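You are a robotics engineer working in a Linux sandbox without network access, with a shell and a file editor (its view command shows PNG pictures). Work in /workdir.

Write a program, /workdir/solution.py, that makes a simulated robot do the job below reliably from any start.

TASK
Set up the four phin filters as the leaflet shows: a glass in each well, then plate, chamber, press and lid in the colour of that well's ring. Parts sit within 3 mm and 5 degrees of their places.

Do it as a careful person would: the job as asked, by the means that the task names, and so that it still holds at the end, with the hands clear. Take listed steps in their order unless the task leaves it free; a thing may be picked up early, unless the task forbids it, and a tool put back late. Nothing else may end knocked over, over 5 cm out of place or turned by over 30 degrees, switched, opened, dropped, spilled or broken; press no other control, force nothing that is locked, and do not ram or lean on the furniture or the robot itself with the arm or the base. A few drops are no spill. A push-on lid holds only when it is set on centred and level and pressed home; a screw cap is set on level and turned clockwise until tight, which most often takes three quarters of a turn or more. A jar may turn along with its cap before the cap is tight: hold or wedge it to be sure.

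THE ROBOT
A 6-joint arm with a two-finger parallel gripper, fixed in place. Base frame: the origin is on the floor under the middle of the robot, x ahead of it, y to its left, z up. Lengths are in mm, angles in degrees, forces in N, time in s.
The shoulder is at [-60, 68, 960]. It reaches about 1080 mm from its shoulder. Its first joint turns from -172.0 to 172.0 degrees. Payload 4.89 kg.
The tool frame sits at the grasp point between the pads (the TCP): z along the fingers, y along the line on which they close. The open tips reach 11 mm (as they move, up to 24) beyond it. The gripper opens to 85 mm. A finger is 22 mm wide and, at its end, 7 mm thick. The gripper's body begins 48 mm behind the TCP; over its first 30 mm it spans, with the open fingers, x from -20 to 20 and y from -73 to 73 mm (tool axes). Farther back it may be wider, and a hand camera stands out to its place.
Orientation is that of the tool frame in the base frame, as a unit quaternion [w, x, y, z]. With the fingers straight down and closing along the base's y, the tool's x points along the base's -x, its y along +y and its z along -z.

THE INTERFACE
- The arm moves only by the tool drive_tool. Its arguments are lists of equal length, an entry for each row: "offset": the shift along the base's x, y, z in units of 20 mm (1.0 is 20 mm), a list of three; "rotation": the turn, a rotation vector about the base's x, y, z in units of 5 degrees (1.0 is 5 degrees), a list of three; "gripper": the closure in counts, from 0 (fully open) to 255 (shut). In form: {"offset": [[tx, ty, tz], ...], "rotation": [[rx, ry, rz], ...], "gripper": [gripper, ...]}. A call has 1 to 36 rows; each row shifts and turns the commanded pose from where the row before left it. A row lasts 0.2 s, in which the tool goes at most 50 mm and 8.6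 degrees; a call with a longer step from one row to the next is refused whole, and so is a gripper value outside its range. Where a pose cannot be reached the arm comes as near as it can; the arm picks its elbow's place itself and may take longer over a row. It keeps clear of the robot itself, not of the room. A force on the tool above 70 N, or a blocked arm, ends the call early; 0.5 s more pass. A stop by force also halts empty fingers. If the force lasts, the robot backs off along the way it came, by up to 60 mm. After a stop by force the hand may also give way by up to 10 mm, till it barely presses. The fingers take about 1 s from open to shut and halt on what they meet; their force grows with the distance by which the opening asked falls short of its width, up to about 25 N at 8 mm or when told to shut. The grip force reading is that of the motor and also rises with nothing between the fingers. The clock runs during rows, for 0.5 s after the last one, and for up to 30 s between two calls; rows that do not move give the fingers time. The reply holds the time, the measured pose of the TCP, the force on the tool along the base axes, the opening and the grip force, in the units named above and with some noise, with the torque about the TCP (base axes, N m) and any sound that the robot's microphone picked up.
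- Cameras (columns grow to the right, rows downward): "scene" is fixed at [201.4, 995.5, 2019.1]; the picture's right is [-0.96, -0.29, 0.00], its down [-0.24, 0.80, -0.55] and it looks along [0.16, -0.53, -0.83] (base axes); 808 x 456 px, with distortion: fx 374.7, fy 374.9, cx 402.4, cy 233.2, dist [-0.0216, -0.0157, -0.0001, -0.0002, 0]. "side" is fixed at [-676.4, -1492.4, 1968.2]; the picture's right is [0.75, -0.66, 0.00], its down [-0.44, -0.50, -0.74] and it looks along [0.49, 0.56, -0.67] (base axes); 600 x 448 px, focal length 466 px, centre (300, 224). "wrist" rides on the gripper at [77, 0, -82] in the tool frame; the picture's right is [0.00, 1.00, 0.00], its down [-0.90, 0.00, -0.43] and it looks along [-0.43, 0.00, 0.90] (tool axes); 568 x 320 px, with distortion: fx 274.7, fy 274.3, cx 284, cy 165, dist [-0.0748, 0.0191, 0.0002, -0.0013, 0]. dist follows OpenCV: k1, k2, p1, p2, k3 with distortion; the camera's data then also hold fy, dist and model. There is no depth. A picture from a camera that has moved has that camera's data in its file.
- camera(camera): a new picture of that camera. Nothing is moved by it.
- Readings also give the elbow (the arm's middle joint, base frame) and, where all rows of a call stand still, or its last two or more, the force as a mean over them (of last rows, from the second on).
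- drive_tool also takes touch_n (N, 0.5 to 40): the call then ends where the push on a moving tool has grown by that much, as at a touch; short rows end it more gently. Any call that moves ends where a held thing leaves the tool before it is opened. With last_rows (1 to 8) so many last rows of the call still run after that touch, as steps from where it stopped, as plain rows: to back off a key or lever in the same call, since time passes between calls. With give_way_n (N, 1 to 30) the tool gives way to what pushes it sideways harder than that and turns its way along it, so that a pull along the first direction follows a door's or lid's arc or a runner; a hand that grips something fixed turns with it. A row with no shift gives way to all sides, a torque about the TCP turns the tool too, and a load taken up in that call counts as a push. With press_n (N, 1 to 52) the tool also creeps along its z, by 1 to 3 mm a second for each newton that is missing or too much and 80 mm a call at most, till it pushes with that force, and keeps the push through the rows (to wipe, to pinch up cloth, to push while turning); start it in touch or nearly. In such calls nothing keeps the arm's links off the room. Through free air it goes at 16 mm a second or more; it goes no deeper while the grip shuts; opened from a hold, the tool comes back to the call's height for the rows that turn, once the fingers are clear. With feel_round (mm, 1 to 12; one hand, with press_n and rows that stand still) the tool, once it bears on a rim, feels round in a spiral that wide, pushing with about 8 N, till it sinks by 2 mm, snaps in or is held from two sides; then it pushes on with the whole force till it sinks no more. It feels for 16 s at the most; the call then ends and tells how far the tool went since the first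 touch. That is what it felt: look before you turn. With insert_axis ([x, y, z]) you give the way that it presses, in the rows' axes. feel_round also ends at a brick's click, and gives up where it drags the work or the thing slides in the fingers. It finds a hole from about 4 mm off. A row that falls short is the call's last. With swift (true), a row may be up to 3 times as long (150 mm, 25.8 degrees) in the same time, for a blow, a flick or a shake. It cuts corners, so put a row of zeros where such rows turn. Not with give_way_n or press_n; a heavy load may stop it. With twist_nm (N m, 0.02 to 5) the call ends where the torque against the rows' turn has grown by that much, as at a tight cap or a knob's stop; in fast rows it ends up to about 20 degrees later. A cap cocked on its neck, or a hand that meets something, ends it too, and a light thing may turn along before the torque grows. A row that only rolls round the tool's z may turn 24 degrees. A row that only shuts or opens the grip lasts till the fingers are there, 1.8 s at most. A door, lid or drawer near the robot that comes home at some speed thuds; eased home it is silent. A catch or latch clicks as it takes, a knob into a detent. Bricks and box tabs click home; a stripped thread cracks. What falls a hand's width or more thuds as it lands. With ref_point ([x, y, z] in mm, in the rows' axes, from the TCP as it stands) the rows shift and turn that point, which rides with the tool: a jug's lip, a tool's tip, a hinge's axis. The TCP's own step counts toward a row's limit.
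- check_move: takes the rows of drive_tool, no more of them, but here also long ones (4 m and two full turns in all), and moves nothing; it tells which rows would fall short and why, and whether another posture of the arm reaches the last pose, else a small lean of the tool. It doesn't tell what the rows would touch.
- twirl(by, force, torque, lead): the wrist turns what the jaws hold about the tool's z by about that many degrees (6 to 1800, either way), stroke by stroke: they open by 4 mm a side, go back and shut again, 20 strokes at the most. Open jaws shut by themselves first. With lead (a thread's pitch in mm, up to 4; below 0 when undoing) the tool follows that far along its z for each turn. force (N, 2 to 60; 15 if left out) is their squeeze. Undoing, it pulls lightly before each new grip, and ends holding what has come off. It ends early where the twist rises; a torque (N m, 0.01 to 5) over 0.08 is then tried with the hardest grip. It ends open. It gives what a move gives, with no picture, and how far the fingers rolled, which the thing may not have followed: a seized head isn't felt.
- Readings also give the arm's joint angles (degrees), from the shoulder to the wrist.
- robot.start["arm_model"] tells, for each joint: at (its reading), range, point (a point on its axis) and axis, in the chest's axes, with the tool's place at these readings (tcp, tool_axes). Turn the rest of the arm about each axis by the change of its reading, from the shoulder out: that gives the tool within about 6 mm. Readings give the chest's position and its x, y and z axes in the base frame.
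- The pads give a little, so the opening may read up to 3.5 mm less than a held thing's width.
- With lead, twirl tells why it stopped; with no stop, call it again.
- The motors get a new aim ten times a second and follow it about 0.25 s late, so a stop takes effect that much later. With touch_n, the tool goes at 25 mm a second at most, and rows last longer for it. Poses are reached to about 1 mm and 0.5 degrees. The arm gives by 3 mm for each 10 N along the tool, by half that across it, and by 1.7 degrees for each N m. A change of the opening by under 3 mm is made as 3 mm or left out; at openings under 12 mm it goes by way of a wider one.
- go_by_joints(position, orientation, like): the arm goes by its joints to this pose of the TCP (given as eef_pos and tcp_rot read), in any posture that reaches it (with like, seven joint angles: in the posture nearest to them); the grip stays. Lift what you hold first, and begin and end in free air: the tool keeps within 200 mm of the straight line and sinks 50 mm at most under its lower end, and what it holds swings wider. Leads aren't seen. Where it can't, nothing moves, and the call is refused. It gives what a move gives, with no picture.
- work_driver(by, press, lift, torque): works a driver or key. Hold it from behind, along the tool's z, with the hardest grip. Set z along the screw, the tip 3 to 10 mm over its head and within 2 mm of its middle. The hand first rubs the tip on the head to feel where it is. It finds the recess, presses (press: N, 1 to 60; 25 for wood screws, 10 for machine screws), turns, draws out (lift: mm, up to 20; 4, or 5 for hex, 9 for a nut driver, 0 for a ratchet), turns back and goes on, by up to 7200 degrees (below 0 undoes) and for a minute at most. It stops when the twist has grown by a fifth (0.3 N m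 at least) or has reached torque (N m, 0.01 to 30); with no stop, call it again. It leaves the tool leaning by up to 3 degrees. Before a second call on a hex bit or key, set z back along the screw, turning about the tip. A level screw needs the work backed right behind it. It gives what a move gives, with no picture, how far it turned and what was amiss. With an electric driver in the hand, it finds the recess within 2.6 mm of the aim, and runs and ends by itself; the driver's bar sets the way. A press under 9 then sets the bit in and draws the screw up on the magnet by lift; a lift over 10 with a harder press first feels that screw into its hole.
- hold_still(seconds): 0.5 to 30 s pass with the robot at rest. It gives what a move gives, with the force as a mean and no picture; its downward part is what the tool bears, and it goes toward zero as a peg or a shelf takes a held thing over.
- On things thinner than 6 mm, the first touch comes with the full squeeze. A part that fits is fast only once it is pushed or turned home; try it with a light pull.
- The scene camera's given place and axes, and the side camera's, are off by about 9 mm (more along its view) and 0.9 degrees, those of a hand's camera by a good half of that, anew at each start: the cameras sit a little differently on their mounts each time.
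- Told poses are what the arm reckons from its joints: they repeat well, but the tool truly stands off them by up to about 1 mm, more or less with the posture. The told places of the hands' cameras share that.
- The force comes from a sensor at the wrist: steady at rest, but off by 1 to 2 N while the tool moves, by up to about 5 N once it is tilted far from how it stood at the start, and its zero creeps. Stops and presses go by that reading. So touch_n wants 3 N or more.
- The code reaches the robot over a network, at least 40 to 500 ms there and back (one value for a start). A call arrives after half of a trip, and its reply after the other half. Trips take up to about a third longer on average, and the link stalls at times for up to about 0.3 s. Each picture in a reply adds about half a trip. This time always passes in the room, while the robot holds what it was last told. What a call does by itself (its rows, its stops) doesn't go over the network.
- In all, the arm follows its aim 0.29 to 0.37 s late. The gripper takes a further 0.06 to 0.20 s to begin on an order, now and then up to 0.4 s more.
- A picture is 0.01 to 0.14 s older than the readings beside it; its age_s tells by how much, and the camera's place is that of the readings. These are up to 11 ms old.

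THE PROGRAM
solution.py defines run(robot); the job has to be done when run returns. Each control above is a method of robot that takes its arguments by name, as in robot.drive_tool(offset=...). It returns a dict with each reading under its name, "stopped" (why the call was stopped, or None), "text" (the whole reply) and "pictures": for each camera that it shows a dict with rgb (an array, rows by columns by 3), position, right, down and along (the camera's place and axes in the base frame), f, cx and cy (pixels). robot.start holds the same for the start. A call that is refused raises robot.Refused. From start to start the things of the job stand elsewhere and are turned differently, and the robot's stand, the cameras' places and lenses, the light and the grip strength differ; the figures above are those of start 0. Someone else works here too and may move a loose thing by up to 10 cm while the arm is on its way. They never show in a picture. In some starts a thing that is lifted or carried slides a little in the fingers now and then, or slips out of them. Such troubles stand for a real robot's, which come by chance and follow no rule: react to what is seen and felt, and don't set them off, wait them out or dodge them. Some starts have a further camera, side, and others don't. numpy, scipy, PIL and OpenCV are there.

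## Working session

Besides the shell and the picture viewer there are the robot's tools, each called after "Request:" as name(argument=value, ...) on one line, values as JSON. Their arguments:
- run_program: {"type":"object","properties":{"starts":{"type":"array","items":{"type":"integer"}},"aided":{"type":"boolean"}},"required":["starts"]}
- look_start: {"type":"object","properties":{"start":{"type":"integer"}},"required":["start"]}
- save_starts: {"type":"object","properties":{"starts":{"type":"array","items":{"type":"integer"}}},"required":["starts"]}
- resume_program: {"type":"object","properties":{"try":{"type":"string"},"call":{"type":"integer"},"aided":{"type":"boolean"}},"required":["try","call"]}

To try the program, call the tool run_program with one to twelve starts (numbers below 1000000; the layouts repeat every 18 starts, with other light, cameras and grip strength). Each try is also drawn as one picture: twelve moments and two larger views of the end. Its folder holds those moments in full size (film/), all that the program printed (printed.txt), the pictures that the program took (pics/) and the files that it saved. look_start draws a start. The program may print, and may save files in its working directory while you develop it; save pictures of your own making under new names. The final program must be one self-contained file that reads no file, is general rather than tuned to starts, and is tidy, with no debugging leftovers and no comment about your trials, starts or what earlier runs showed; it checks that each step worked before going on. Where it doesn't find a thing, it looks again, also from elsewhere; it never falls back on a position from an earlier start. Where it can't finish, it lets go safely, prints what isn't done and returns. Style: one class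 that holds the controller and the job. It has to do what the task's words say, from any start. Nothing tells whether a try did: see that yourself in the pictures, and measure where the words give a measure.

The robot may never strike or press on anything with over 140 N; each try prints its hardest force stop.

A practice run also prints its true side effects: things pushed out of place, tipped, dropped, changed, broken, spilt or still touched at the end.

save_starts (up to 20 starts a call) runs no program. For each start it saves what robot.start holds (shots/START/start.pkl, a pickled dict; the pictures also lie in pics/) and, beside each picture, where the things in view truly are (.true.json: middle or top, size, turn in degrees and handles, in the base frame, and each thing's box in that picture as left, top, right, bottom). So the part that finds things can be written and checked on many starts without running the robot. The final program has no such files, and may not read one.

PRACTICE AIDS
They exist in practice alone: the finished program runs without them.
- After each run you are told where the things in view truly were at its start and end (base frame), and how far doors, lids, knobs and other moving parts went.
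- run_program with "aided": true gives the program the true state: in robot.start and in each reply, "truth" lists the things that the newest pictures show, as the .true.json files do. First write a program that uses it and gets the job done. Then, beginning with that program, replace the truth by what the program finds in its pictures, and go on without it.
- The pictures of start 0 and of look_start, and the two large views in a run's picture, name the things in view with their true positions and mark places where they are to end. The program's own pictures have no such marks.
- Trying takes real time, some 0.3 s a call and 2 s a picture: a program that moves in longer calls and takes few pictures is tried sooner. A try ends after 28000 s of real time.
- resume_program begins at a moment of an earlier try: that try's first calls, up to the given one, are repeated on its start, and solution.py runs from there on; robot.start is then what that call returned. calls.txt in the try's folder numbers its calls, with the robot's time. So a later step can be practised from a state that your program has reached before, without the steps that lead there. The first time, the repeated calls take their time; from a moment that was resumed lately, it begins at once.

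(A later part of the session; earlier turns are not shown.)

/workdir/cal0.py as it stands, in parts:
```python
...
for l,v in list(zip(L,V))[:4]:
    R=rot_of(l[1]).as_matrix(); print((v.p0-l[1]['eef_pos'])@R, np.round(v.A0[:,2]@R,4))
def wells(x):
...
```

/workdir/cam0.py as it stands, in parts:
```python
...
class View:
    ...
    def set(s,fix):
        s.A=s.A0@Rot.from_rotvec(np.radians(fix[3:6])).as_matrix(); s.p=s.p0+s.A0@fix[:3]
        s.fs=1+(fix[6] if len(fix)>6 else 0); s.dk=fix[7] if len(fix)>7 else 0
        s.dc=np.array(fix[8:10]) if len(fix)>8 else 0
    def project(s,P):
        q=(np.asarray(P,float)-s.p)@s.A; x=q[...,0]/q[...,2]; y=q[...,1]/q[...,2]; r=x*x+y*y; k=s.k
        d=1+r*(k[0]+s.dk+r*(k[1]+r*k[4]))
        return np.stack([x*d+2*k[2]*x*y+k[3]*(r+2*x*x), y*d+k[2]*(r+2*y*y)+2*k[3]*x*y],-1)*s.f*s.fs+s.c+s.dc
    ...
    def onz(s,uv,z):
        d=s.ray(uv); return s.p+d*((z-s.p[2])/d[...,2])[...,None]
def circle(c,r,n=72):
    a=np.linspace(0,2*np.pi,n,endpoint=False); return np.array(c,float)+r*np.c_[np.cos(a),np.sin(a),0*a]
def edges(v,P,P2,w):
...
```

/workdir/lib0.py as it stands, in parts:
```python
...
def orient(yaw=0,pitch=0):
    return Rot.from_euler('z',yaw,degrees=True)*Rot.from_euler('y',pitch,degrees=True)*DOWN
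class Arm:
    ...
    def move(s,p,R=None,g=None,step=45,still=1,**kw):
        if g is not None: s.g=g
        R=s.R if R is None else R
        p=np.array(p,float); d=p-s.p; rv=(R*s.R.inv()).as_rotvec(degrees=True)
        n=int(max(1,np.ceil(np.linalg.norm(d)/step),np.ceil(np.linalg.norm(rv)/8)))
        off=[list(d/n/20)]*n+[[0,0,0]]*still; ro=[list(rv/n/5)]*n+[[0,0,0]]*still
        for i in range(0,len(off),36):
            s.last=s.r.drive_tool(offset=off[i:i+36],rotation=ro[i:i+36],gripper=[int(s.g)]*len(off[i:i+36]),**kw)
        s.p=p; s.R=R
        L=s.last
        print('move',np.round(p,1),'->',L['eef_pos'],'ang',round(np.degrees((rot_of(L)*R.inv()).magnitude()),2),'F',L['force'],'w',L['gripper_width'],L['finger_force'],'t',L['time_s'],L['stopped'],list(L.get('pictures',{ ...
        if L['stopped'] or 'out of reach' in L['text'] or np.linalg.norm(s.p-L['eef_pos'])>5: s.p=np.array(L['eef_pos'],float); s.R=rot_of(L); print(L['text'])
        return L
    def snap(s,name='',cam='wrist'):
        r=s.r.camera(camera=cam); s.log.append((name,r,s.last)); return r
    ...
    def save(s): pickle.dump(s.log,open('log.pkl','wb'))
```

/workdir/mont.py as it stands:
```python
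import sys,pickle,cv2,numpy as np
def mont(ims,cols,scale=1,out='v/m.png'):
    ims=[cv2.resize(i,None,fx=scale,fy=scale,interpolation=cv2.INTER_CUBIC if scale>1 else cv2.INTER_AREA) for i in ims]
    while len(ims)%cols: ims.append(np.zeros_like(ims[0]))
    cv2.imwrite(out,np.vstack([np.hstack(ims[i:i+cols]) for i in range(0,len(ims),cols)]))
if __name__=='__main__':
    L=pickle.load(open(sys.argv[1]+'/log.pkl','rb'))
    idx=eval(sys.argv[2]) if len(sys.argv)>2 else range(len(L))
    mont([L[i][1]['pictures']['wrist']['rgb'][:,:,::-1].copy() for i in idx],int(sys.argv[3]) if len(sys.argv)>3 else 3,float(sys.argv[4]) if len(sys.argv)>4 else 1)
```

View /workdir/v/m.png

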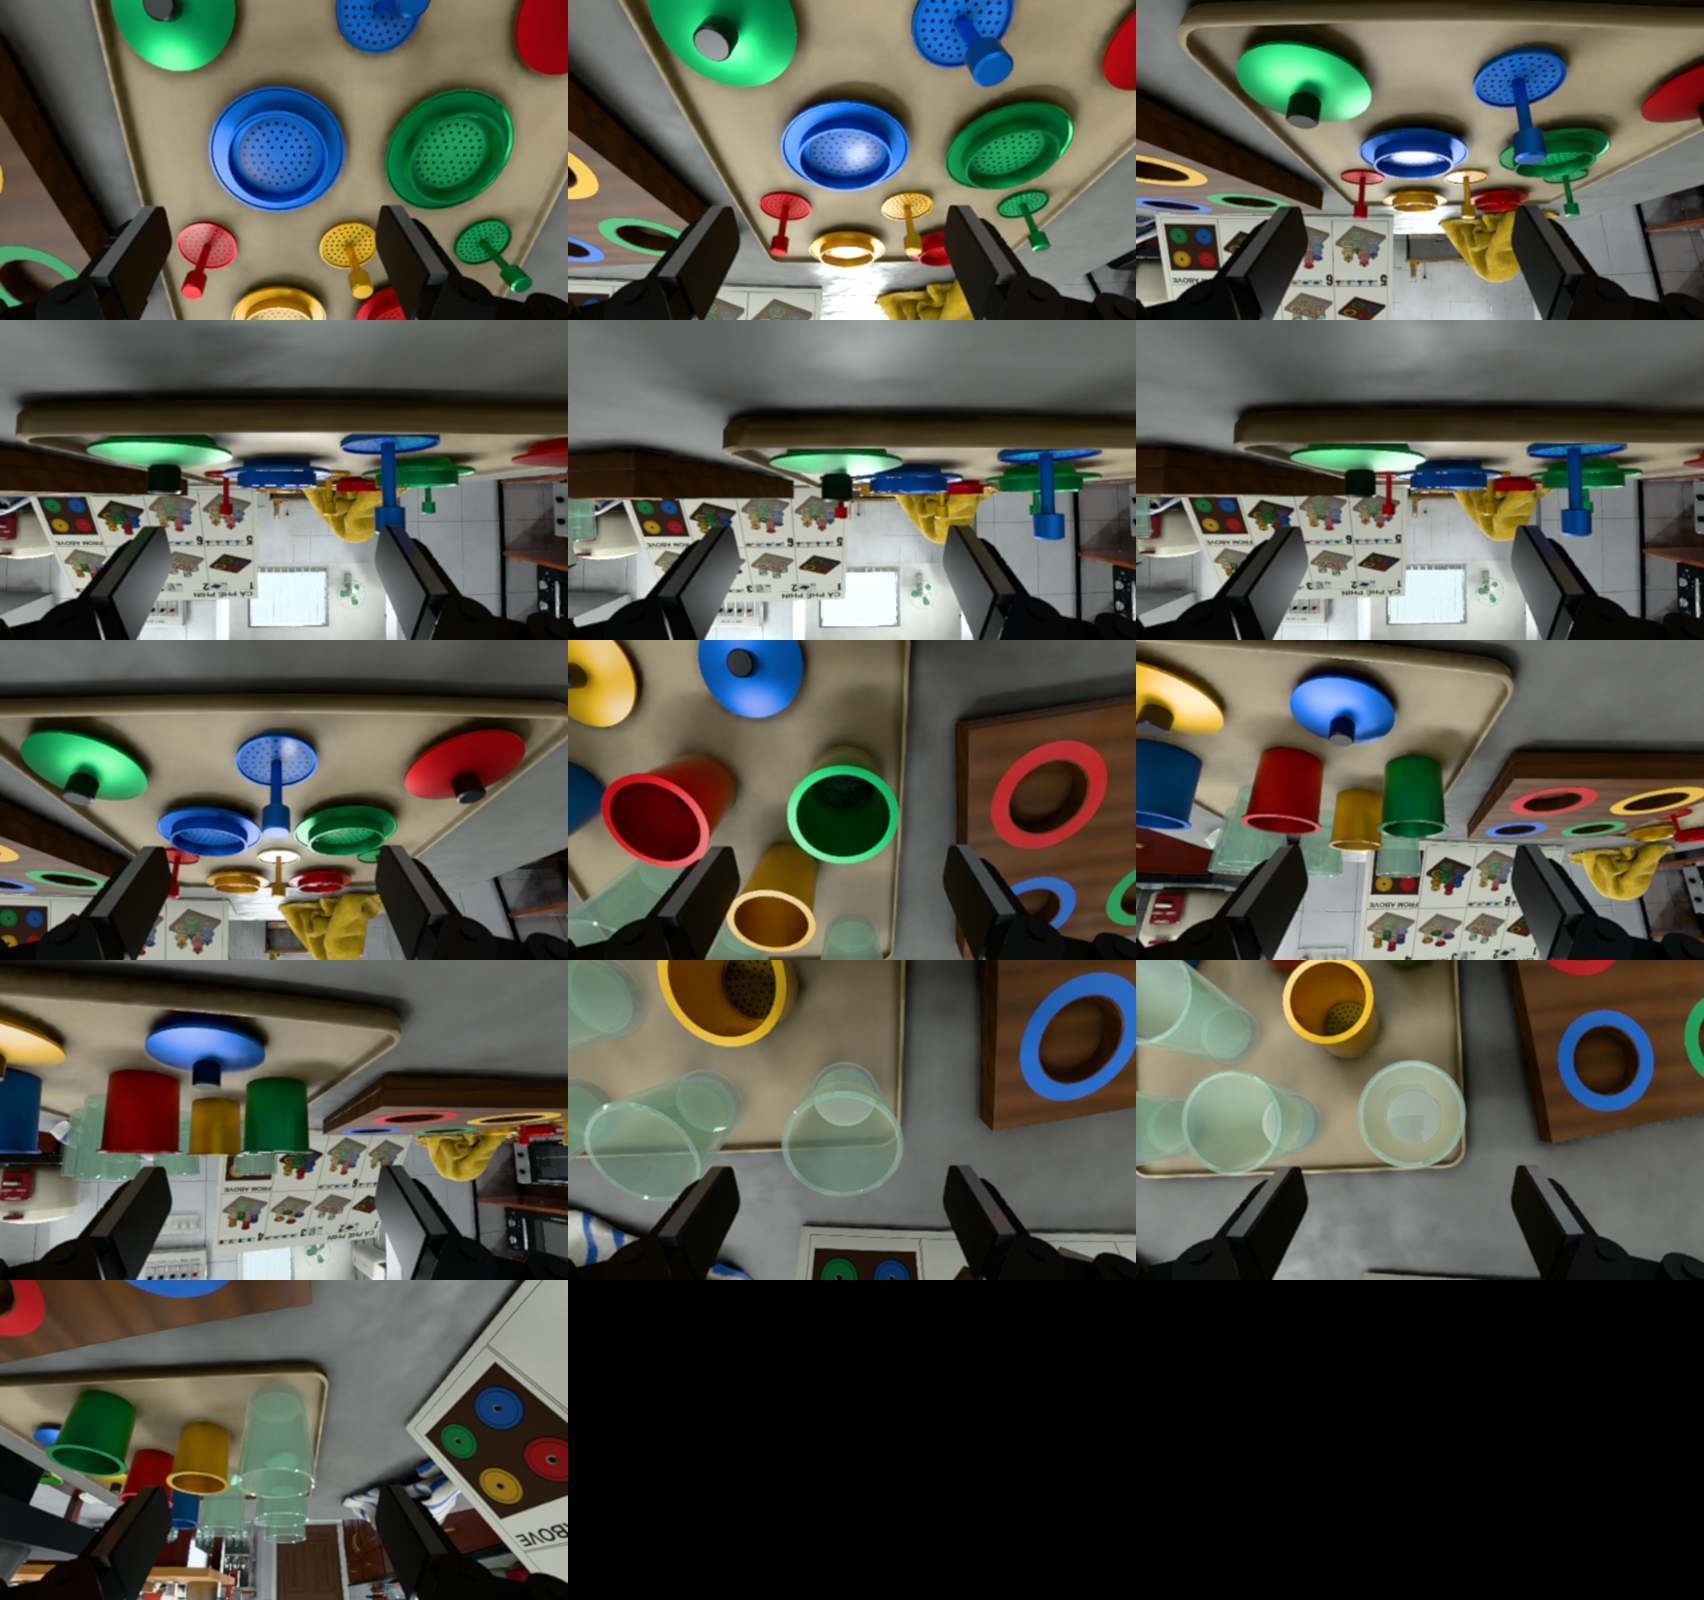

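```bash
cd /workdir; sed -i "s/R=rot_of(l\[1\]).as_matrix(); print((v.p0-l\[1\]\['eef_pos'\])@R/R=rot_of(l[2]).as_matrix(); print((v.p0-l[2]['eef_pos'])@R/" cal0.py; python3 cal0.py
```

```text
[ 76.7  -1.  -81.4] [-0.4295 -0.0012  0.9031]
[ 77.43485762  -1.24489652 -80.95797093] [-4.295e-01  3.000e-04  9.031e-01]
[ 78.08458857  -0.59588219 -81.11129362] [-4.291e-01  9.000e-04  9.032e-01]
[ 77.72732722   1.06494829 -80.81057164] [-0.4295 -0.001   0.9031]
9 [ 5.16646e+02  5.12574e+02  7.53890e+02  7.22600e+00  1.01808e+02
  3.23450e+01  3.06604e+02  1.67100e+00 -1.57600e+00  1.05760e+01
 -5.47000e-01 -2.06000e-01  2.94800e+00  0.00000e+00  0.00000e+00
  0.00000e+00  0.00000e+00] 1.629841329705125 2295
6 [ 5.16537000e+02  5.12075000e+02  7.54186000e+02  7.76000000e+00
  1.02189000e+02  3.18140000e+01  1.79497538e+07  1.99000000e+00
 -5.17000000e-01  1.05900000e+01 -3.28000000e-01 -1.88000000e-01
  2.58500000e+00  0.00000000e+00  0.00000000e+00  0.00000000e+00
  0.00000000e+00] 1.076243098104389 2216
3 [ 5.16405000e+02  5.12100000e+02  7.54365000e+02  8.22100000e+00
  1.02420000e+02  3.17560000e+01 -7.83686251e+10  1.36300000e+00
  3.02000000e-01  9.75200000e+00 -1.43000000e-01  1.70000000e-02
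  2.16900000e+00  0.00000000e+00  0.00000000e+00  0.00000000e+00
  0.00000000e+00] 0.5672903633287089 1544
2 [ 5.16380000e+02  5.12096000e+02  7.54118000e+02  8.46300000e+00
  1.02315000e+02  3.17000000e+01  5.32906651e+12  9.56000000e-01
  7.21000000e-01  1.01080000e+01 -2.70000000e-02  1.47000000e-01
  1.91100000e+00  0.00000000e+00  0.00000000e+00  0.00000000e+00
  0.00000000e+00] 0.37931714808087214 1220
2 [ 5.16366000e+02  5.12091000e+02  7.54090000e+02  8.44700000e+00
  1.01602000e+02  3.14930000e+01  4.73370986e+13  9.98000000e-01
  3.60000000e-01  1.03530000e+01 -1.10000000e-01  1.50000000e-01
  1.93200000e+00  7.00000000e-03 -7.00000000e-03  0.00000000e+00
  0.00000000e+00] 0.3601520063750052 1185
2 [ 5.16377000e+02  5.12065000e+02  7.54321000e+02  8.54500000e+00
  1.04375000e+02  3.23570000e+01 -5.93562838e+13  2.68000000e-01
  3.51000000e-01  8.25300000e+00  2.87000000e-01 -2.41000000e-01
  1.87900000e+00 -1.10000000e-02 -1.10000000e-02 -2.87600000e+00
 -1.91000000e+00] 0.3480405799184122 1190
0 0.302
1 0.394
2 0.377
3 0.366
4 0.419
5 0.412
6 0.335
7 0.352
8 0.301
9 0.309
10 0.317Traceback (most recent call last):
  File "/workdir/cal0.py", line 35, in <module>
    for u in v.project(circle(c,x[ir],36)): cv2.circle(im,(int(round(u[0])),int(round(u[1]))),0,(255,255,255))
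                                            ~~~~~~~~~~^^^^^^^^^^^^^^^^^^^^^^^^^^^^^^^^^^^^^^^^^^^^^^^^^^^^^^^^
cv2.error: OpenCV(4.12.0) :-1: error: (-5:Bad argument) in function 'circle'
> Overload resolution failed:
>  - Can't parse 'center'. Sequence item with index 0 has a wrong type
>  - Can't parse 'center'. Sequence item with index 0 has a wrong type
```

```bash
cd /workdir; cat > cal0.py <<'E'
from cam0 import *
np.set_printoptions(suppress=True,linewidth=160)
L=pickle.load(open('runs/003_start0/log.pkl','rb'))
V=[View(l[1]['pictures']['wrist']) for l in L[:11]]
obs=[]
for iv,v in enumerate(V):
    h=cv2.cvtColor(v.rgb,cv2.COLOR_RGB2HSV).astype(int); H,S,B=h[...,0]*2,h[...,1],h[...,2]
    for iw,m in enumerate([(H>120)&(H<170)&(S>80)&(B>60),(H>200)&(H<240)&(S>80)&(B>60),(H>35)&(H<55)&(S>120)&(B>140),((H>345)|(H<8))&(S>110)&(B>110)]):
        cs,hi=cv2.findContours(m.astype(np.uint8),cv2.RETR_CCOMP,cv2.CHAIN_APPROX_NONE)
        for c,i in zip(cs,hi[0]):
            if i[3]>=0 and cv2.contourArea(c)>500:
                P=v.onz(cs[i[3]][:,0].astype(float),756); Q=v.onz(c[:,0].astype(float),756)
                if np.linalg.norm(P.mean(0)[:2]-[516,514])<100: obs.append((iv,iw,P.mean(0),np.linalg.norm(P-P.mean(0),axis=1).mean(),np.linalg.norm(Q-Q.mean(0),axis=1).mean()))
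for o in obs[:16]: print(o[0],o[1],np.round(o[2],1),np.round(o[3:],1))
def wells(x):
    c,s=np.cos(np.radians(x[3])),np.sin(np.radians(x[3]))
    return [np.array([x[0]+x[4]/2*(c*a-s*b),x[1]+x[4]/2*(s*a+c*b),x[2]]) for a,b in[(1,1),(1,-1),(-1,1),(-1,-1)]]
x=np.array([516,514,756,10,100,36,24]+[0]*10,float)
uv=[V[o[0]].project(o[2]) for o in obs]
def r0(y):
    for v in V: v.set(y[5:11])
    W=wells(y); return np.concatenate([V[o[0]].project(W[o[1]])-u for o,u in zip(obs,uv)])
o=least_squares(r0,np.r_[x[:5],np.zeros(6)],loss='soft_l1'); print(np.round(o.x,2),np.median(abs(o.fun)))
x[:5]=o.x[:5]; x[7:13]=o.x[5:]
for w,nf in [(4,6),(3,6),(2,6),(2,8),(2,10)]:
    obs=[]
    for iv,v in enumerate(V):
        v.set(x[7:])
        for iw,c in enumerate(wells(x)):
            for ir in (5,6):
                e,n,ok=edges(v,circle(c,x[ir]),circle(c,x[ir]+1),w); obs.append((iv,iw,ir,e,n,ok))
    def res(y,split=False):
        y=np.r_[y,np.zeros(17-len(y))]
        for v in V: v.set(y[7:])
        W=wells(y); r=[((V[iv].project(circle(W[iw],y[ir]))-e)*n).sum(1)[ok] for iv,iw,ir,e,n,ok in obs]
        return r if split else np.concatenate(r)
    o=least_squares(res,x[:7+nf],loss='cauchy',f_scale=w/8); x[:7+nf]=o.x
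    print(w,np.round(x,3),np.median(abs(o.fun)),len(o.fun))
    if w==2 and nf==6: np.save('fix0.npy',x[7:13]); x6=x.copy(); obs6=obs
# per-view carrier position
for iv,v in enumerate(V):
    v.set(x6[7:])
    def rv(d):
        W=wells(x6); return np.concatenate([((v.project(circle(W[iw]+d,x6[ir]))-e)*n).sum(1)[ok] for jv,iw,ir,e,n,ok in obs6 if jv==iv])
    o=least_squares(rv,np.zeros(3),loss='cauchy',f_scale=.3); print(iv,np.round(o.x,2),np.round(np.median(abs(o.fun)),3))
E
python3 cal0.py
```

```text
0 0 [550.1 567.3 756. ] [37.7 27.3]
0 1 [569.6 464.3 756. ] [38.2 26.8]
0 2 [447.  548.8 756. ] [38.3 27.1]
0 3 [466.  445.3 756. ] [38.5 27.3]
1 0 [556.8 563.1 756. ] [37.8 27.3]
1 1 [575.9 460.2 756. ] [38.5 27.1]
1 2 [453.4 544.5 756. ] [38.1 27.1]
1 3 [471.9 441.  756. ] [38.1 27.4]
2 0 [564.7 564.9 756. ] [37.8 27.5]
2 1 [583.2 461.6 756. ] [38.4 26.9]
2 2 [461.7 545.9 756. ] [38.  27.2]
2 3 [479.9 442.6 756. ] [38.  27.2]
3 0 [567.7 572.5 756. ] [38.3 27.8]
3 1 [586.6 468.3 756. ] [38.6 27.2]
3 2 [463.9 553.2 756. ] [38.4 27.4]
3 3 [482.9 449.3 756. ] [38.2 27.3]
[516.39 511.99 753.16  10.16 105.29   3.76   6.48   5.52   0.07   0.42   0.28] 0.14128896363872911
4 [516.387 512.017 755.643  10.049 105.499  38.654  26.591   3.332   6.067   2.629  -0.022   0.502   0.385   0.      0.      0.      0.   ] 0.14144751144709278 2961
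3 [516.352 512.051 755.706   9.874 104.154  38.236  26.308   3.725   5.575   5.635  -0.114   0.4     0.532   0.      0.      0.      0.   ] 0.14569332357818612 5001
2 [516.327 512.076 755.629   9.897 104.126  38.245  26.212   3.709   5.485   5.655  -0.133   0.405   0.506   0.      0.      0.      0.   ] 0.1723511619213868 5697
2 [516.337 512.064 755.661   9.891 104.2    38.256  26.267   3.755   5.6     5.304  -0.106   0.393   0.513   0.      0.003   0.      0.   ] 0.1634054526378082 5436
2 [516.332 512.07  755.662   9.913 104.27   38.284  26.266   3.801   5.556   5.245  -0.087   0.419   0.49   -0.      0.004   0.174  -0.154] 0.16836259672867798 5538
0 [-0.    0.09 -0.11] 0.14
1 [ 0.05 -0.01 -0.15] 0.164
2 [ 0.2  -0.16 -0.07] 0.107
3 [-0.09 -0.13  0.05] 0.099
4 [-0.06  0.19 -0.1 ] 0.116
5 [0.   0.15 0.14] 0.145
6 [-0.18 -0.08 -0.01] 0.106
7 [ 0.1   0.06 -0.03] 0.113
8 [ 0.07 -0.06  0.1 ] 0.146
9 [-0.06  0.03  0.15] 0.104
10 [0.18 0.03 0.23] 0.19
```

```bash
cd /workdir; cat > prof0.py <<'E'
from cam0 import *
from mont import mont
L=pickle.load(open('runs/003_start0/log.pkl','rb')); fix=np.load('fix0.npy')
def rect(i,c,h=50,z0=725,S=8,gain=1.5):
    v=View(L[i][1]['pictures']['wrist'],fix); d=np.array(c)-v.p[:2]; d/=np.linalg.norm(d); t=np.array([d[1],-d[0],0])
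    a,z=np.meshgrid(np.arange(-45,45,1/S),np.arange(z0+h,z0,-1/S)); P=np.array([*c,0])+a[...,None]*t+z[...,None]*[0,0,1]
    uv=v.project(P).astype(np.float32); im=cv2.remap(v.rgb[...,::-1].copy(),uv[...,0],uv[...,1],cv2.INTER_CUBIC)
    im=(255*(im/255.)**(1/gain)).astype(np.uint8)
    for x in range(-40,41,5):
        for y in range(734,z0+h,5): cv2.circle(im,(int((x+45)*S),int((z0+h-y)*S)),1 if x else 2,(255,255,255) if (y-734)%10 or x%10 else (0,0,255),-1)
    print(i,np.round(v.p,1),np.degrees(np.arctan2(v.p[2]-745,np.linalg.norm(np.array(c)-v.p[:2]))))
    return im
mont([rect(14,(463.3,743),55),rect(15,(463.3,743),55),rect(15,(389.3,693),55),rect(16,(389.3,793),55),rect(20,(398.3,268),55),rect(13,(463.3,743),55)],2)
mont([rect(20,(474.3,222),90),rect(23,(618.3,325),90)],2,out='v/m2.png')
E
python3 prof0.py
```

```text
14 [270.  746.6 760.5] 4.573782078653177
15 [265.9 701.3 756.5] 3.252632534689434
15 [265.9 701.3 756.5] 5.297011925210287
16 [266.1 721.3 757.7] 5.099087363947984
20 [261.9 274.1 794.5] 19.91289711375273
13 [283.2 746.5 816.5] 21.64432625004211
20 [261.9 274.1 794.5] 12.743492316227721
23 [622.8 508.1 880.8] 36.55264183740553
```

View /workdir/v/m.png

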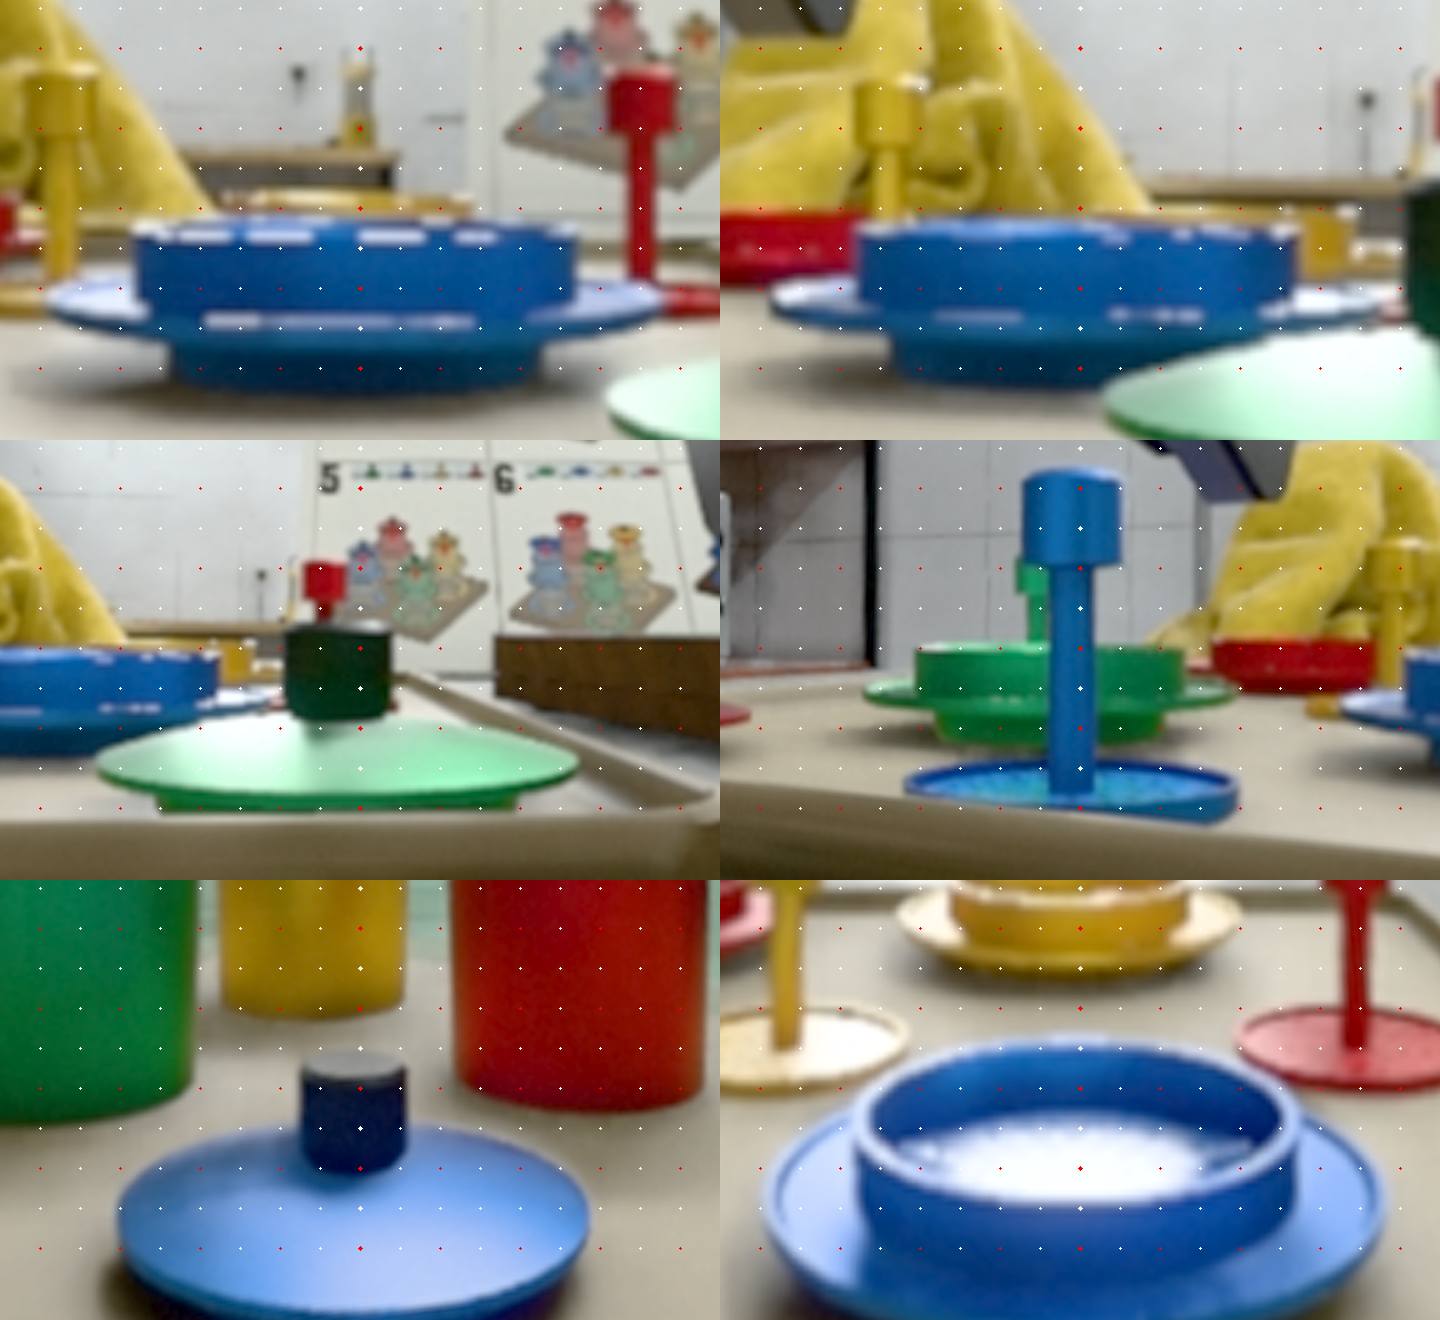

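View /workdir/v/m2.png

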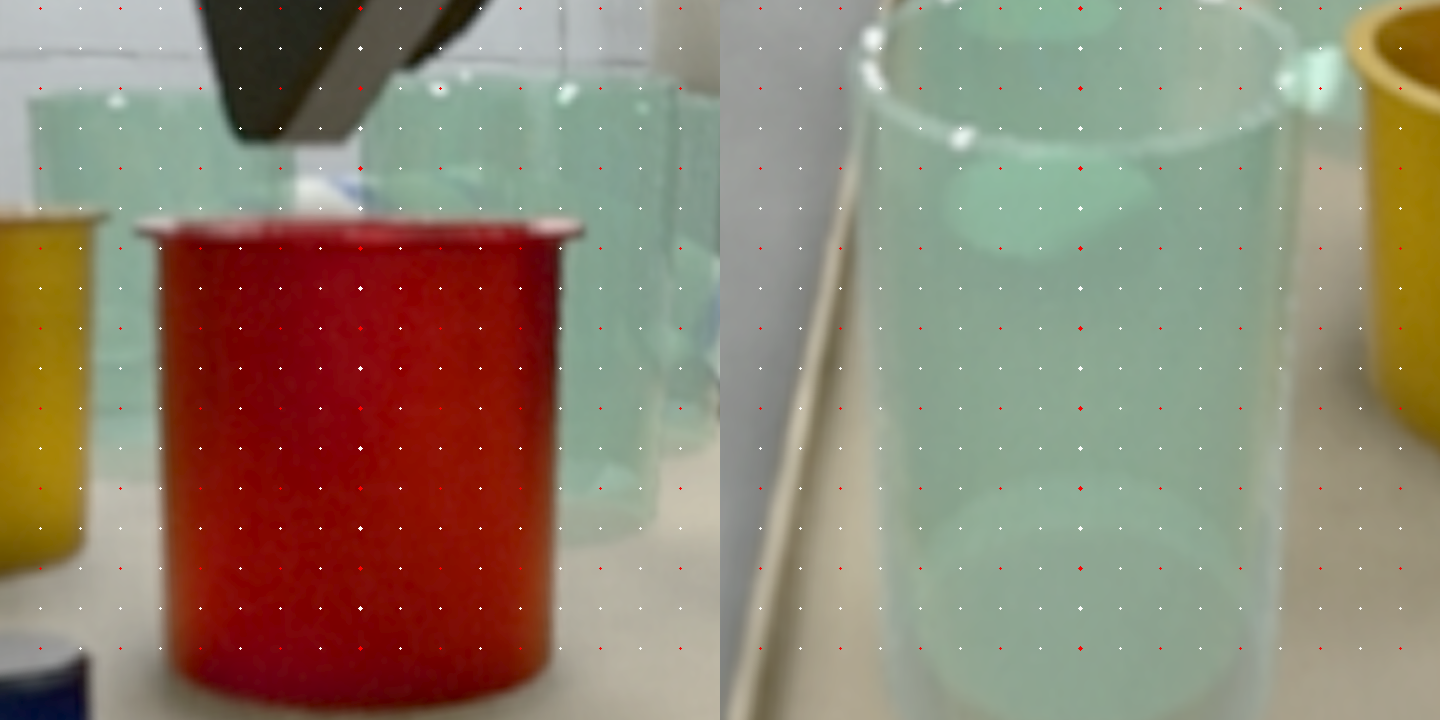

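```bash
cd /workdir; cat lib0.py > solution.py; cat >> solution.py <<'E'
def run(robot):
    a=Arm(robot)
    def touch(dz,n=4,step=4):
        k=int(np.ceil(dz/step))
        L=a.last=robot.drive_tool(offset=[[0,0,-dz/k/20]]*k,rotation=[[0,0,0]]*k,gripper=[int(a.g)]*k,touch_n=n)
        print('touch',L['eef_pos'],L['force'],L['gripper_width'],L['stopped'],L['time_s'])
        H=a.last=robot.hold_still(seconds=0.5); print('   held',H['eef_pos'],H['force'])
        if L['stopped']: a.p=np.array(L['eef_pos'])
        else: a.p=a.p-[0,0,dz]
    a.move([516,512,900])
    for i in range(2): print(robot.hold_still(seconds=0.5)['eef_pos'])
    for d in ([.3,0,0],[.3,0,0],[.3,0,0],[-.3,0,0],[-.3,0,0],[-.3,0,0],[0,.5,0],[0,.5,0],[0,-.5,0],[0,-.5,0],[0,0,-.5],[0,0,-.5]):
        a.move(a.p+d,still=0)
    a.move([516.3,512,800],orient(55))
    for g in (0,60,90,120,200,220,255):
        a.move([516.3,512,790],g=g,still=6)
        a.snap('g%d'%g)
        touch(30)
        a.move(a.p+[0,0,10])
    a.move([516,512,900],orient(0),g=0)
    a.save()
E
```

```text
(no output)
```

Request:
run_program(starts=[0])

```text
start 0: the program ran to its end; ended at 67 s after 52 calls; force stops 0; side effects: none; picture: runs/004_start0/film.png
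truly, at the start (base frame, mm): phin carrier middle [516.0, 514.0, 743.0], turned 100.0 degrees; phin glass middle [618.0, 327.0, 772.0], turned -88.0 degrees; red phin plate middle [610.0, 844.0, 743.0], turned -90.0 degrees; red phin chamber middle [474.0, 224.0, 761.0], turned -88.0 degrees; red phin press middle [536.0, 695.0, 755.0], turned -90.0 degrees; red phin lid middle [389.0, 893.0, 746.0], turned -90.0 degrees; phin glass middle [622.0, 229.0, 772.0], turned -88.0 degrees; gold phin plate middle [609.0, 744.0, 743.0], turned -90.0 degrees; gold phin chamber middle [546.0, 275.0, 761.0], turned -88.0 degrees; gold phin press middle [537.0, 795.0, 755.0], turned -90.0 degrees; gold phin lid middle [402.0, 172.0, 746.0], turned -88.0 degrees; phin glass middle [625.0, 131.0, 772.0], turned -88.0 degrees; blue phin plate middle [463.0, 745.0, 743.0], turned -90.0 degrees; blue phin chamber middle [477.0, 126.0, 761.0], turned -88.0 degrees; blue phin press middle [389.0, 795.0, 755.0], turned -90.0 degrees; blue phin lid middle [398.0, 270.0, 746.0], turned -88.0 degrees
truly, at the end (base frame, mm): phin carrier middle [516.0, 514.0, 743.0], turned 100.0 degrees; phin glass middle [618.0, 327.0, 772.0], turned -88.0 degrees; red phin plate middle [610.0, 844.0, 743.0], turned -90.0 degrees; red phin chamber middle [474.0, 224.0, 761.0], turned -88.0 degrees; red phin press middle [536.0, 695.0, 755.0], turned -90.0 degrees; red phin lid middle [389.0, 893.0, 746.0], turned -90.0 degrees; phin glass middle [622.0, 229.0, 772.0], turned -88.0 degrees; gold phin plate middle [609.0, 744.0, 743.0], turned -90.0 degrees; gold phin chamber middle [546.0, 275.0, 761.0], turned -88.0 degrees; gold phin press middle [537.0, 795.0, 755.0], turned -90.0 degrees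; gold phin lid middle [402.0, 172.0, 746.0], turned -88.0 degrees; phin glass middle [625.0, 131.0, 772.0], turned -88.0 degrees; blue phin plate middle [463.0, 745.0, 743.0], turned -90.0 degrees; blue phin chamber middle [477.0, 126.0, 761.0], turned -88.0 degrees; blue phin press middle [389.0, 795.0, 755.0], turned -90.0 degrees; blue phin lid middle [398.0, 270.0, 746.0], turned -88.0 degrees
5]
move [515.5 511.9 783.5] -> [515.6, 512.0, 783.7] ang 0.34 F [-0.2, -0.2, -0.4] w 65.1 0.2 t 32.3 None []
move [516.3 512.  790. ] -> [516.5, 512.0, 789.6] ang 0.34 F [0.1, 0.1, 0.0] w 55.2 0.1 t 34.5 None []
touch [516.6, 511.9, 775.6] [0.1, 0.0, 0.7] 55.2 stopped in row 6: the force on the tool changed by as much as was asked; the commanded pose now lies on the row's line, as far along as the tool got 36.5
   held [516.6, 512.0, 775.7] [0.2, -0.1, 0.5]
move [516.6 511.9 785.6] -> [516.6, 512.3, 785.3] ang 0.34 F [0.1, 0.6, -0.3] w 55.2 0.0 t 38.8 None []
move [516.3 512.  790. ] -> [516.7, 512.2, 790.0] ang 0.34 F [0.0, 0.0, -0.2] w 45.3 0.0 t 41.0 None []
touch [516.0, 512.0, 777.4] [0.3, 0.4, 0.8] 45.3 stopped in row 6: the force on the tool changed by as much as was asked; the commanded pose now lies on the row's line, as far along as the tool got 42.9
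   held [516.0, 512.0, 777.5] [0.0, 0.4, 0.3]
move [516.  512.  787.4] -> [516.0, 511.9, 787.5] ang 0.34 F [-0.1, 0.3, -0.6] w 45.3 0.0 t 45.1 None []
move [516.3 512.  790. ] -> [517.0, 512.3, 789.7] ang 0.34 F [0.2, 0.0, -0.3] w 18.3 0.1 t 47.3 None []
touch [516.2, 511.9, 780.0] [0.1, 0.0, 0.5] 18.3 stopped in row 5: the force on the tool changed by as much as was asked; the commanded pose now lies on the row's line, as far along as the tool got 49.1
   held [516.2, 511.9, 780.0] [-0.1, -0.2, 0.2]
move [516.2 511.9 790. ] -> [516.4, 511.9, 789.6] ang 0.34 F [-0.2, 0.1, 0.1] w 18.3 0.0 t 51.3 None []
move [516.3 512.  790. ] -> [516.4, 511.9, 789.6] ang 0.34 F [-0.2, 0.4, 0.2] w 11.1 0.1 t 53.7 None []
touch [516.6, 512.0, 780.1] [0.4, 0.5, 0.8] 11.1 stopped in row 5: the force on the tool changed by as much as was asked; the commanded pose now lies on the row's line, as far along as the tool got 55.5
   held [516.6, 512.0, 780.1] [-0.2, 0.3, 0.5]
move [516.6 512.  790.1] -> [516.7, 511.7, 790.1] ang 0.34 F [0.3, 0.5, -0.6] w 11.1 0.2 t 57.8 None []
move [516.3 512.  790. ] -> [516.7, 511.7, 790.1] ang 0.34 F [0.2, 0.8, -0.5] w 0.0 17.9 t 60.1 None []
touch [516.5, 511.9, 779.6] [0.4, 0.1, 1.0] 0.0 stopped in row 5: the force on the tool changed by as much as was asked; the commanded pose now lies on the row's line, as far along as the tool got 61.9
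   held [516.5, 511.9, 779.6] [-0.2, -0.1, 0.4]
move [516.5 511.9 789.6] -> [516.4, 511.8, 789.8] ang 0.34 F [0.0, 0.2, -0.1] w 0.0 18.1 t 64.2 None []
move [516. 512. 900.] -> [515.1, 511.9, 900.0] ang 0.11 F [0.2, 0.2, -0.2] w 85.2 0.1 t 66.6 None []
```

```bash
cd /workdir; cut -c1-200 runs/004_start0/printed.txt
```

```text
move [516. 512. 900.] -> [516.5, 511.6, 900.0] ang 0.11 F [0.2, 0.1, 0.2] w 85.2 0.1 t 2.6 None []
[516.2, 511.8, 900.2]
[516.2, 511.8, 900.1]
move [516.3 512.  900. ] -> [516.2, 511.8, 900.1] ang 0.0 F [0.3, -0.1, 0.0] w 85.2 0.1 t 5.8 None []
move [516.6 512.  900. ] -> [517.1, 512.1, 900.2] ang 0.0 F [0.1, 0.1, -0.1] w 85.2 0.1 t 6.8 None []
move [516.9 512.  900. ] -> [517.0, 512.0, 900.3] ang 0.0 F [0.5, -0.1, 0.1] w 85.2 0.1 t 7.7 None []
move [516.6 512.  900. ] -> [517.0, 512.1, 900.3] ang 0.0 F [0.2, -0.2, 0.0] w 85.2 0.1 t 8.7 None []
move [516.3 512.  900. ] -> [517.0, 512.1, 900.2] ang 0.0 F [0.1, 0.1, 0.0] w 85.2 0.0 t 9.7 None []
move [516. 512. 900.] -> [516.0, 511.9, 900.3] ang 0.0 F [0.3, -0.2, 0.1] w 85.2 0.2 t 10.6 None []
move [516.  512.5 900. ] -> [516.2, 512.7, 900.1] ang 0.0 F [0.4, 0.0, -0.1] w 85.2 0.1 t 11.6 None []
move [516. 513. 900.] -> [516.2, 512.7, 900.1] ang 0.0 F [0.8, -0.1, 0.0] w 85.2 0.1 t 12.6 None []
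move [516.  512.5 900. ] -> [516.2, 512.7, 900.1] ang 0.0 F [0.7, 0.0, -0.3] w 85.2 0.1 t 13.5 None []
move [516. 512. 900.] -> [516.2, 512.7, 900.1] ang 0.0 F [0.9, 0.1, 0.0] w 85.2 0.1 t 14.5 None []
move [516.  512.  899.5] -> [516.3, 511.7, 899.3] ang 0.0 F [0.6, -0.1, -0.4] w 85.2 0.0 t 15.5 None []
move [516. 512. 899.] -> [516.1, 511.9, 899.5] ang 0.0 F [0.6, -0.1, -0.1] w 85.2 0.1 t 16.4 None []
move [516.3 512.  800. ] -> [516.3, 512.1, 800.4] ang 0.27 F [0.1, 0.1, 0.1] w 85.2 0.0 t 18.8 None []
move [516.3 512.  790. ] -> [516.4, 512.0, 790.6] ang 0.34 F [0.2, 0.0, 0.1] w 85.2 0.0 t 21.0 None []
touch [516.8, 512.4, 766.8] [0.5, 0.0, 0.9] 85.2 stopped in row 8: the force on the tool changed by as much as was asked; the commanded pose now lies on the row's line, as far along as the tool got 23
   held [516.7, 512.4, 766.9] [0.6, 0.0, 0.9]
move [516.8 512.4 776.8] -> [516.5, 512.1, 776.2] ang 0.34 F [0.0, 0.4, -0.4] w 85.2 0.0 t 25.8 None []
move [516.3 512.  790. ] -> [515.3, 511.8, 789.5] ang 0.34 F [0.1, 0.4, -0.2] w 65.1 0.0 t 27.9 None []
touch [515.5, 511.9, 773.5] [0.2, 0.0, 0.6] 65.1 stopped in row 7: the force on the tool changed by as much as was asked; the commanded pose now lies on the row's line, as far along as the tool got 30
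   held [515.5, 511.9, 773.5] [0.3, 0.1, 0.5]
move [515.5 511.9 783.5] -> [515.6, 512.0, 783.7] ang 0.34 F [-0.2, -0.2, -0.4] w 65.1 0.2 t 32.3 None []
move [516.3 512.  790. ] -> [516.5, 512.0, 789.6] ang 0.34 F [0.1, 0.1, 0.0] w 55.2 0.1 t 34.5 None []
touch [516.6, 511.9, 775.6] [0.1, 0.0, 0.7] 55.2 stopped in row 6: the force on the tool changed by as much as was asked; the commanded pose now lies on the row's line, as far along as the tool got 36
   held [516.6, 512.0, 775.7] [0.2, -0.1, 0.5]
move [516.6 511.9 785.6] -> [516.6, 512.3, 785.3] ang 0.34 F [0.1, 0.6, -0.3] w 55.2 0.0 t 38.8 None []
move [516.3 512.  790. ] -> [516.7, 512.2, 790.0] ang 0.34 F [0.0, 0.0, -0.2] w 45.3 0.0 t 41.0 None []
touch [516.0, 512.0, 777.4] [0.3, 0.4, 0.8] 45.3 stopped in row 6: the force on the tool changed by as much as was asked; the commanded pose now lies on the row's line, as far along as the tool got 42
   held [516.0, 512.0, 777.5] [0.0, 0.4, 0.3]
move [516.  512.  787.4] -> [516.0, 511.9, 787.5] ang 0.34 F [-0.1, 0.3, -0.6] w 45.3 0.0 t 45.1 None []
move [516.3 512.  790. ] -> [517.0, 512.3, 789.7] ang 0.34 F [0.2, 0.0, -0.3] w 18.3 0.1 t 47.3 None []
touch [516.2, 511.9, 780.0] [0.1, 0.0, 0.5] 18.3 stopped in row 5: the force on the tool changed by as much as was asked; the commanded pose now lies on the row's line, as far along as the tool got 49
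   held [516.2, 511.9, 780.0] [-0.1, -0.2, 0.2]
move [516.2 511.9 790. ] -> [516.4, 511.9, 789.6] ang 0.34 F [-0.2, 0.1, 0.1] w 18.3 0.0 t 51.3 None []
move [516.3 512.  790. ] -> [516.4, 511.9, 789.6] ang 0.34 F [-0.2, 0.4, 0.2] w 11.1 0.1 t 53.7 None []
touch [516.6, 512.0, 780.1] [0.4, 0.5, 0.8] 11.1 stopped in row 5: the force on the tool changed by as much as was asked; the commanded pose now lies on the row's line, as far along as the tool got 55
   held [516.6, 512.0, 780.1] [-0.2, 0.3, 0.5]
move [516.6 512.  790.1] -> [516.7, 511.7, 790.1] ang 0.34 F [0.3, 0.5, -0.6] w 11.1 0.2 t 57.8 None []
move [516.3 512.  790. ] -> [516.7, 511.7, 790.1] ang 0.34 F [0.2, 0.8, -0.5] w 0.0 17.9 t 60.1 None []
touch [516.5, 511.9, 779.6] [0.4, 0.1, 1.0] 0.0 stopped in row 5: the force on the tool changed by as much as was asked; the commanded pose now lies on the row's line, as far along as the tool got 61.
   held [516.5, 511.9, 779.6] [-0.2, -0.1, 0.4]
move [516.5 511.9 789.6] -> [516.4, 511.8, 789.8] ang 0.34 F [0.0, 0.2, -0.1] w 0.0 18.1 t 64.2 None []
move [516. 512. 900.] -> [515.1, 511.9, 900.0] ang 0.11 F [0.2, 0.2, -0.2] w 85.2 0.1 t 66.6 None []
```

```bash
cd /workdir; cat lib0.py > solution.py; cat >> solution.py <<'E'
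def run(robot):
    a=Arm(robot)
    def touch(dz,n=4,step=4):
        k=int(np.ceil(dz/step))
        L=a.last=robot.drive_tool(offset=[[0,0,-dz/k/20]]*k,rotation=[[0,0,0]]*k,gripper=[int(a.g)]*k,touch_n=n)
        print('touch',L['eef_pos'],L['force'],L['gripper_width'],L['stopped'] and L['stopped'][:40],L['time_s'])
        if L['stopped']: a.p[2]=L['eef_pos'][2]
        else: a.p=a.p-[0,0,dz]
    cnt=lambda w:int(np.clip((85.2-w)*3,0,255))
    c,s=np.cos(np.radians(9.9)),np.sin(np.radians(9.9))
    W={k:np.array([516.33+52.05*(c*u-s*v),512.08+52.05*(s*u+c*v)]) for k,(u,v) in dict(green=(1,1),blue=(1,-1),gold=(-1,1),red=(-1,-1)).items()}
    G=dict(glass=(56,50,19.8,740),plate=(55,10.7,19.9,808),chamber=(51,32,20.7,817),press=(12,32,24.3,819),lid=(13,13.5,24.3,866))
    def do(kind,col,xy,tilt=0,shift=0):
        w,tip,ext,seat=G[kind]; print('=====',kind,col)
        az=np.degrees(np.arctan2(xy[1],xy[0]-60))
        R=orient(az+188,tilt) if tilt else orient(0)
        R2=orient(215,tilt) if tilt else orient(0)
        def tcp(xy,z,R):
            M=R.as_matrix(); t=np.radians(tilt); h=M[:,0].copy(); h[2]=0; h/=np.linalg.norm(h)
            return np.array([*xy,z+tip+11*np.sin(t)])-ext*M[:,2]+shift*h
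        if tilt:
            a.move([450,500,960],orient(110),g=cnt(w+18)); a.move([500,600,960],R)
        else: a.move([a.p[0],a.p[1],940],g=cnt(w+18))
        P=tcp(xy,734,R)
        if not tilt: a.move([P[0],P[1],940],R)
        a.move(P+[0,0,60],R); a.snap(f'pre {kind} {col}')
        touch(60,step=10); a.snap(f'at {kind} {col}')
        a.move(a.p,g=255,still=3); a.snap(f'grip {kind} {col}')
        a.move(a.p+[0,0,40]); a.snap(f'lift {kind} {col}')
        Q=tcp(W[col],seat,R2); zc=Q[2]-seat+max(seat+65,825)
        if tilt: a.move([P[0]-40,P[1]-60,900])
        else: a.move([P[0],P[1],zc])
        h=R2.as_matrix()[:,0]
        a.move([Q[0]-h[0]*50,Q[1]-h[1]*50,zc],R2); a.snap(f'hover {kind} {col}')
        a.move([Q[0],Q[1],zc]); a.move(Q+[0,0,55 if kind=='press' else 28]); a.snap(f'over {kind} {col}')
        touch(62 if kind=='press' else 35)
        print('seat',a.p[2]-Q[2]+seat); a.snap(f'set {kind} {col}')
        a.move(a.p,g=cnt(w+7),still=3); a.move(a.p+[0,0,60]); a.snap(f'left {kind} {col}')
        if tilt: a.move([500,500,960]); a.move([450,500,960],orient(110)); a.move([450,500,960],orient(0))
    o=np.array([.3,-1.7])
    do('glass','blue',o+[618,327]); do('glass','red',o+[622,229]); do('glass','gold',o+[625,131])
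    do('plate','blue',o+[463,745]); do('plate','red',o+[610,844],25,4)
    do('chamber','blue',o+[477,126]); do('chamber','red',o+[474,224])
    do('press','blue',o+[389,795]);do('press','red',o+[536,695])
    do('lid','blue',o+[398,270]); do('lid','red',o+[389,893],12)
    a.move([486,512,1000],orient(0),g=0); a.snap('end')
    a.save()
E
```

```text
(no output)
```

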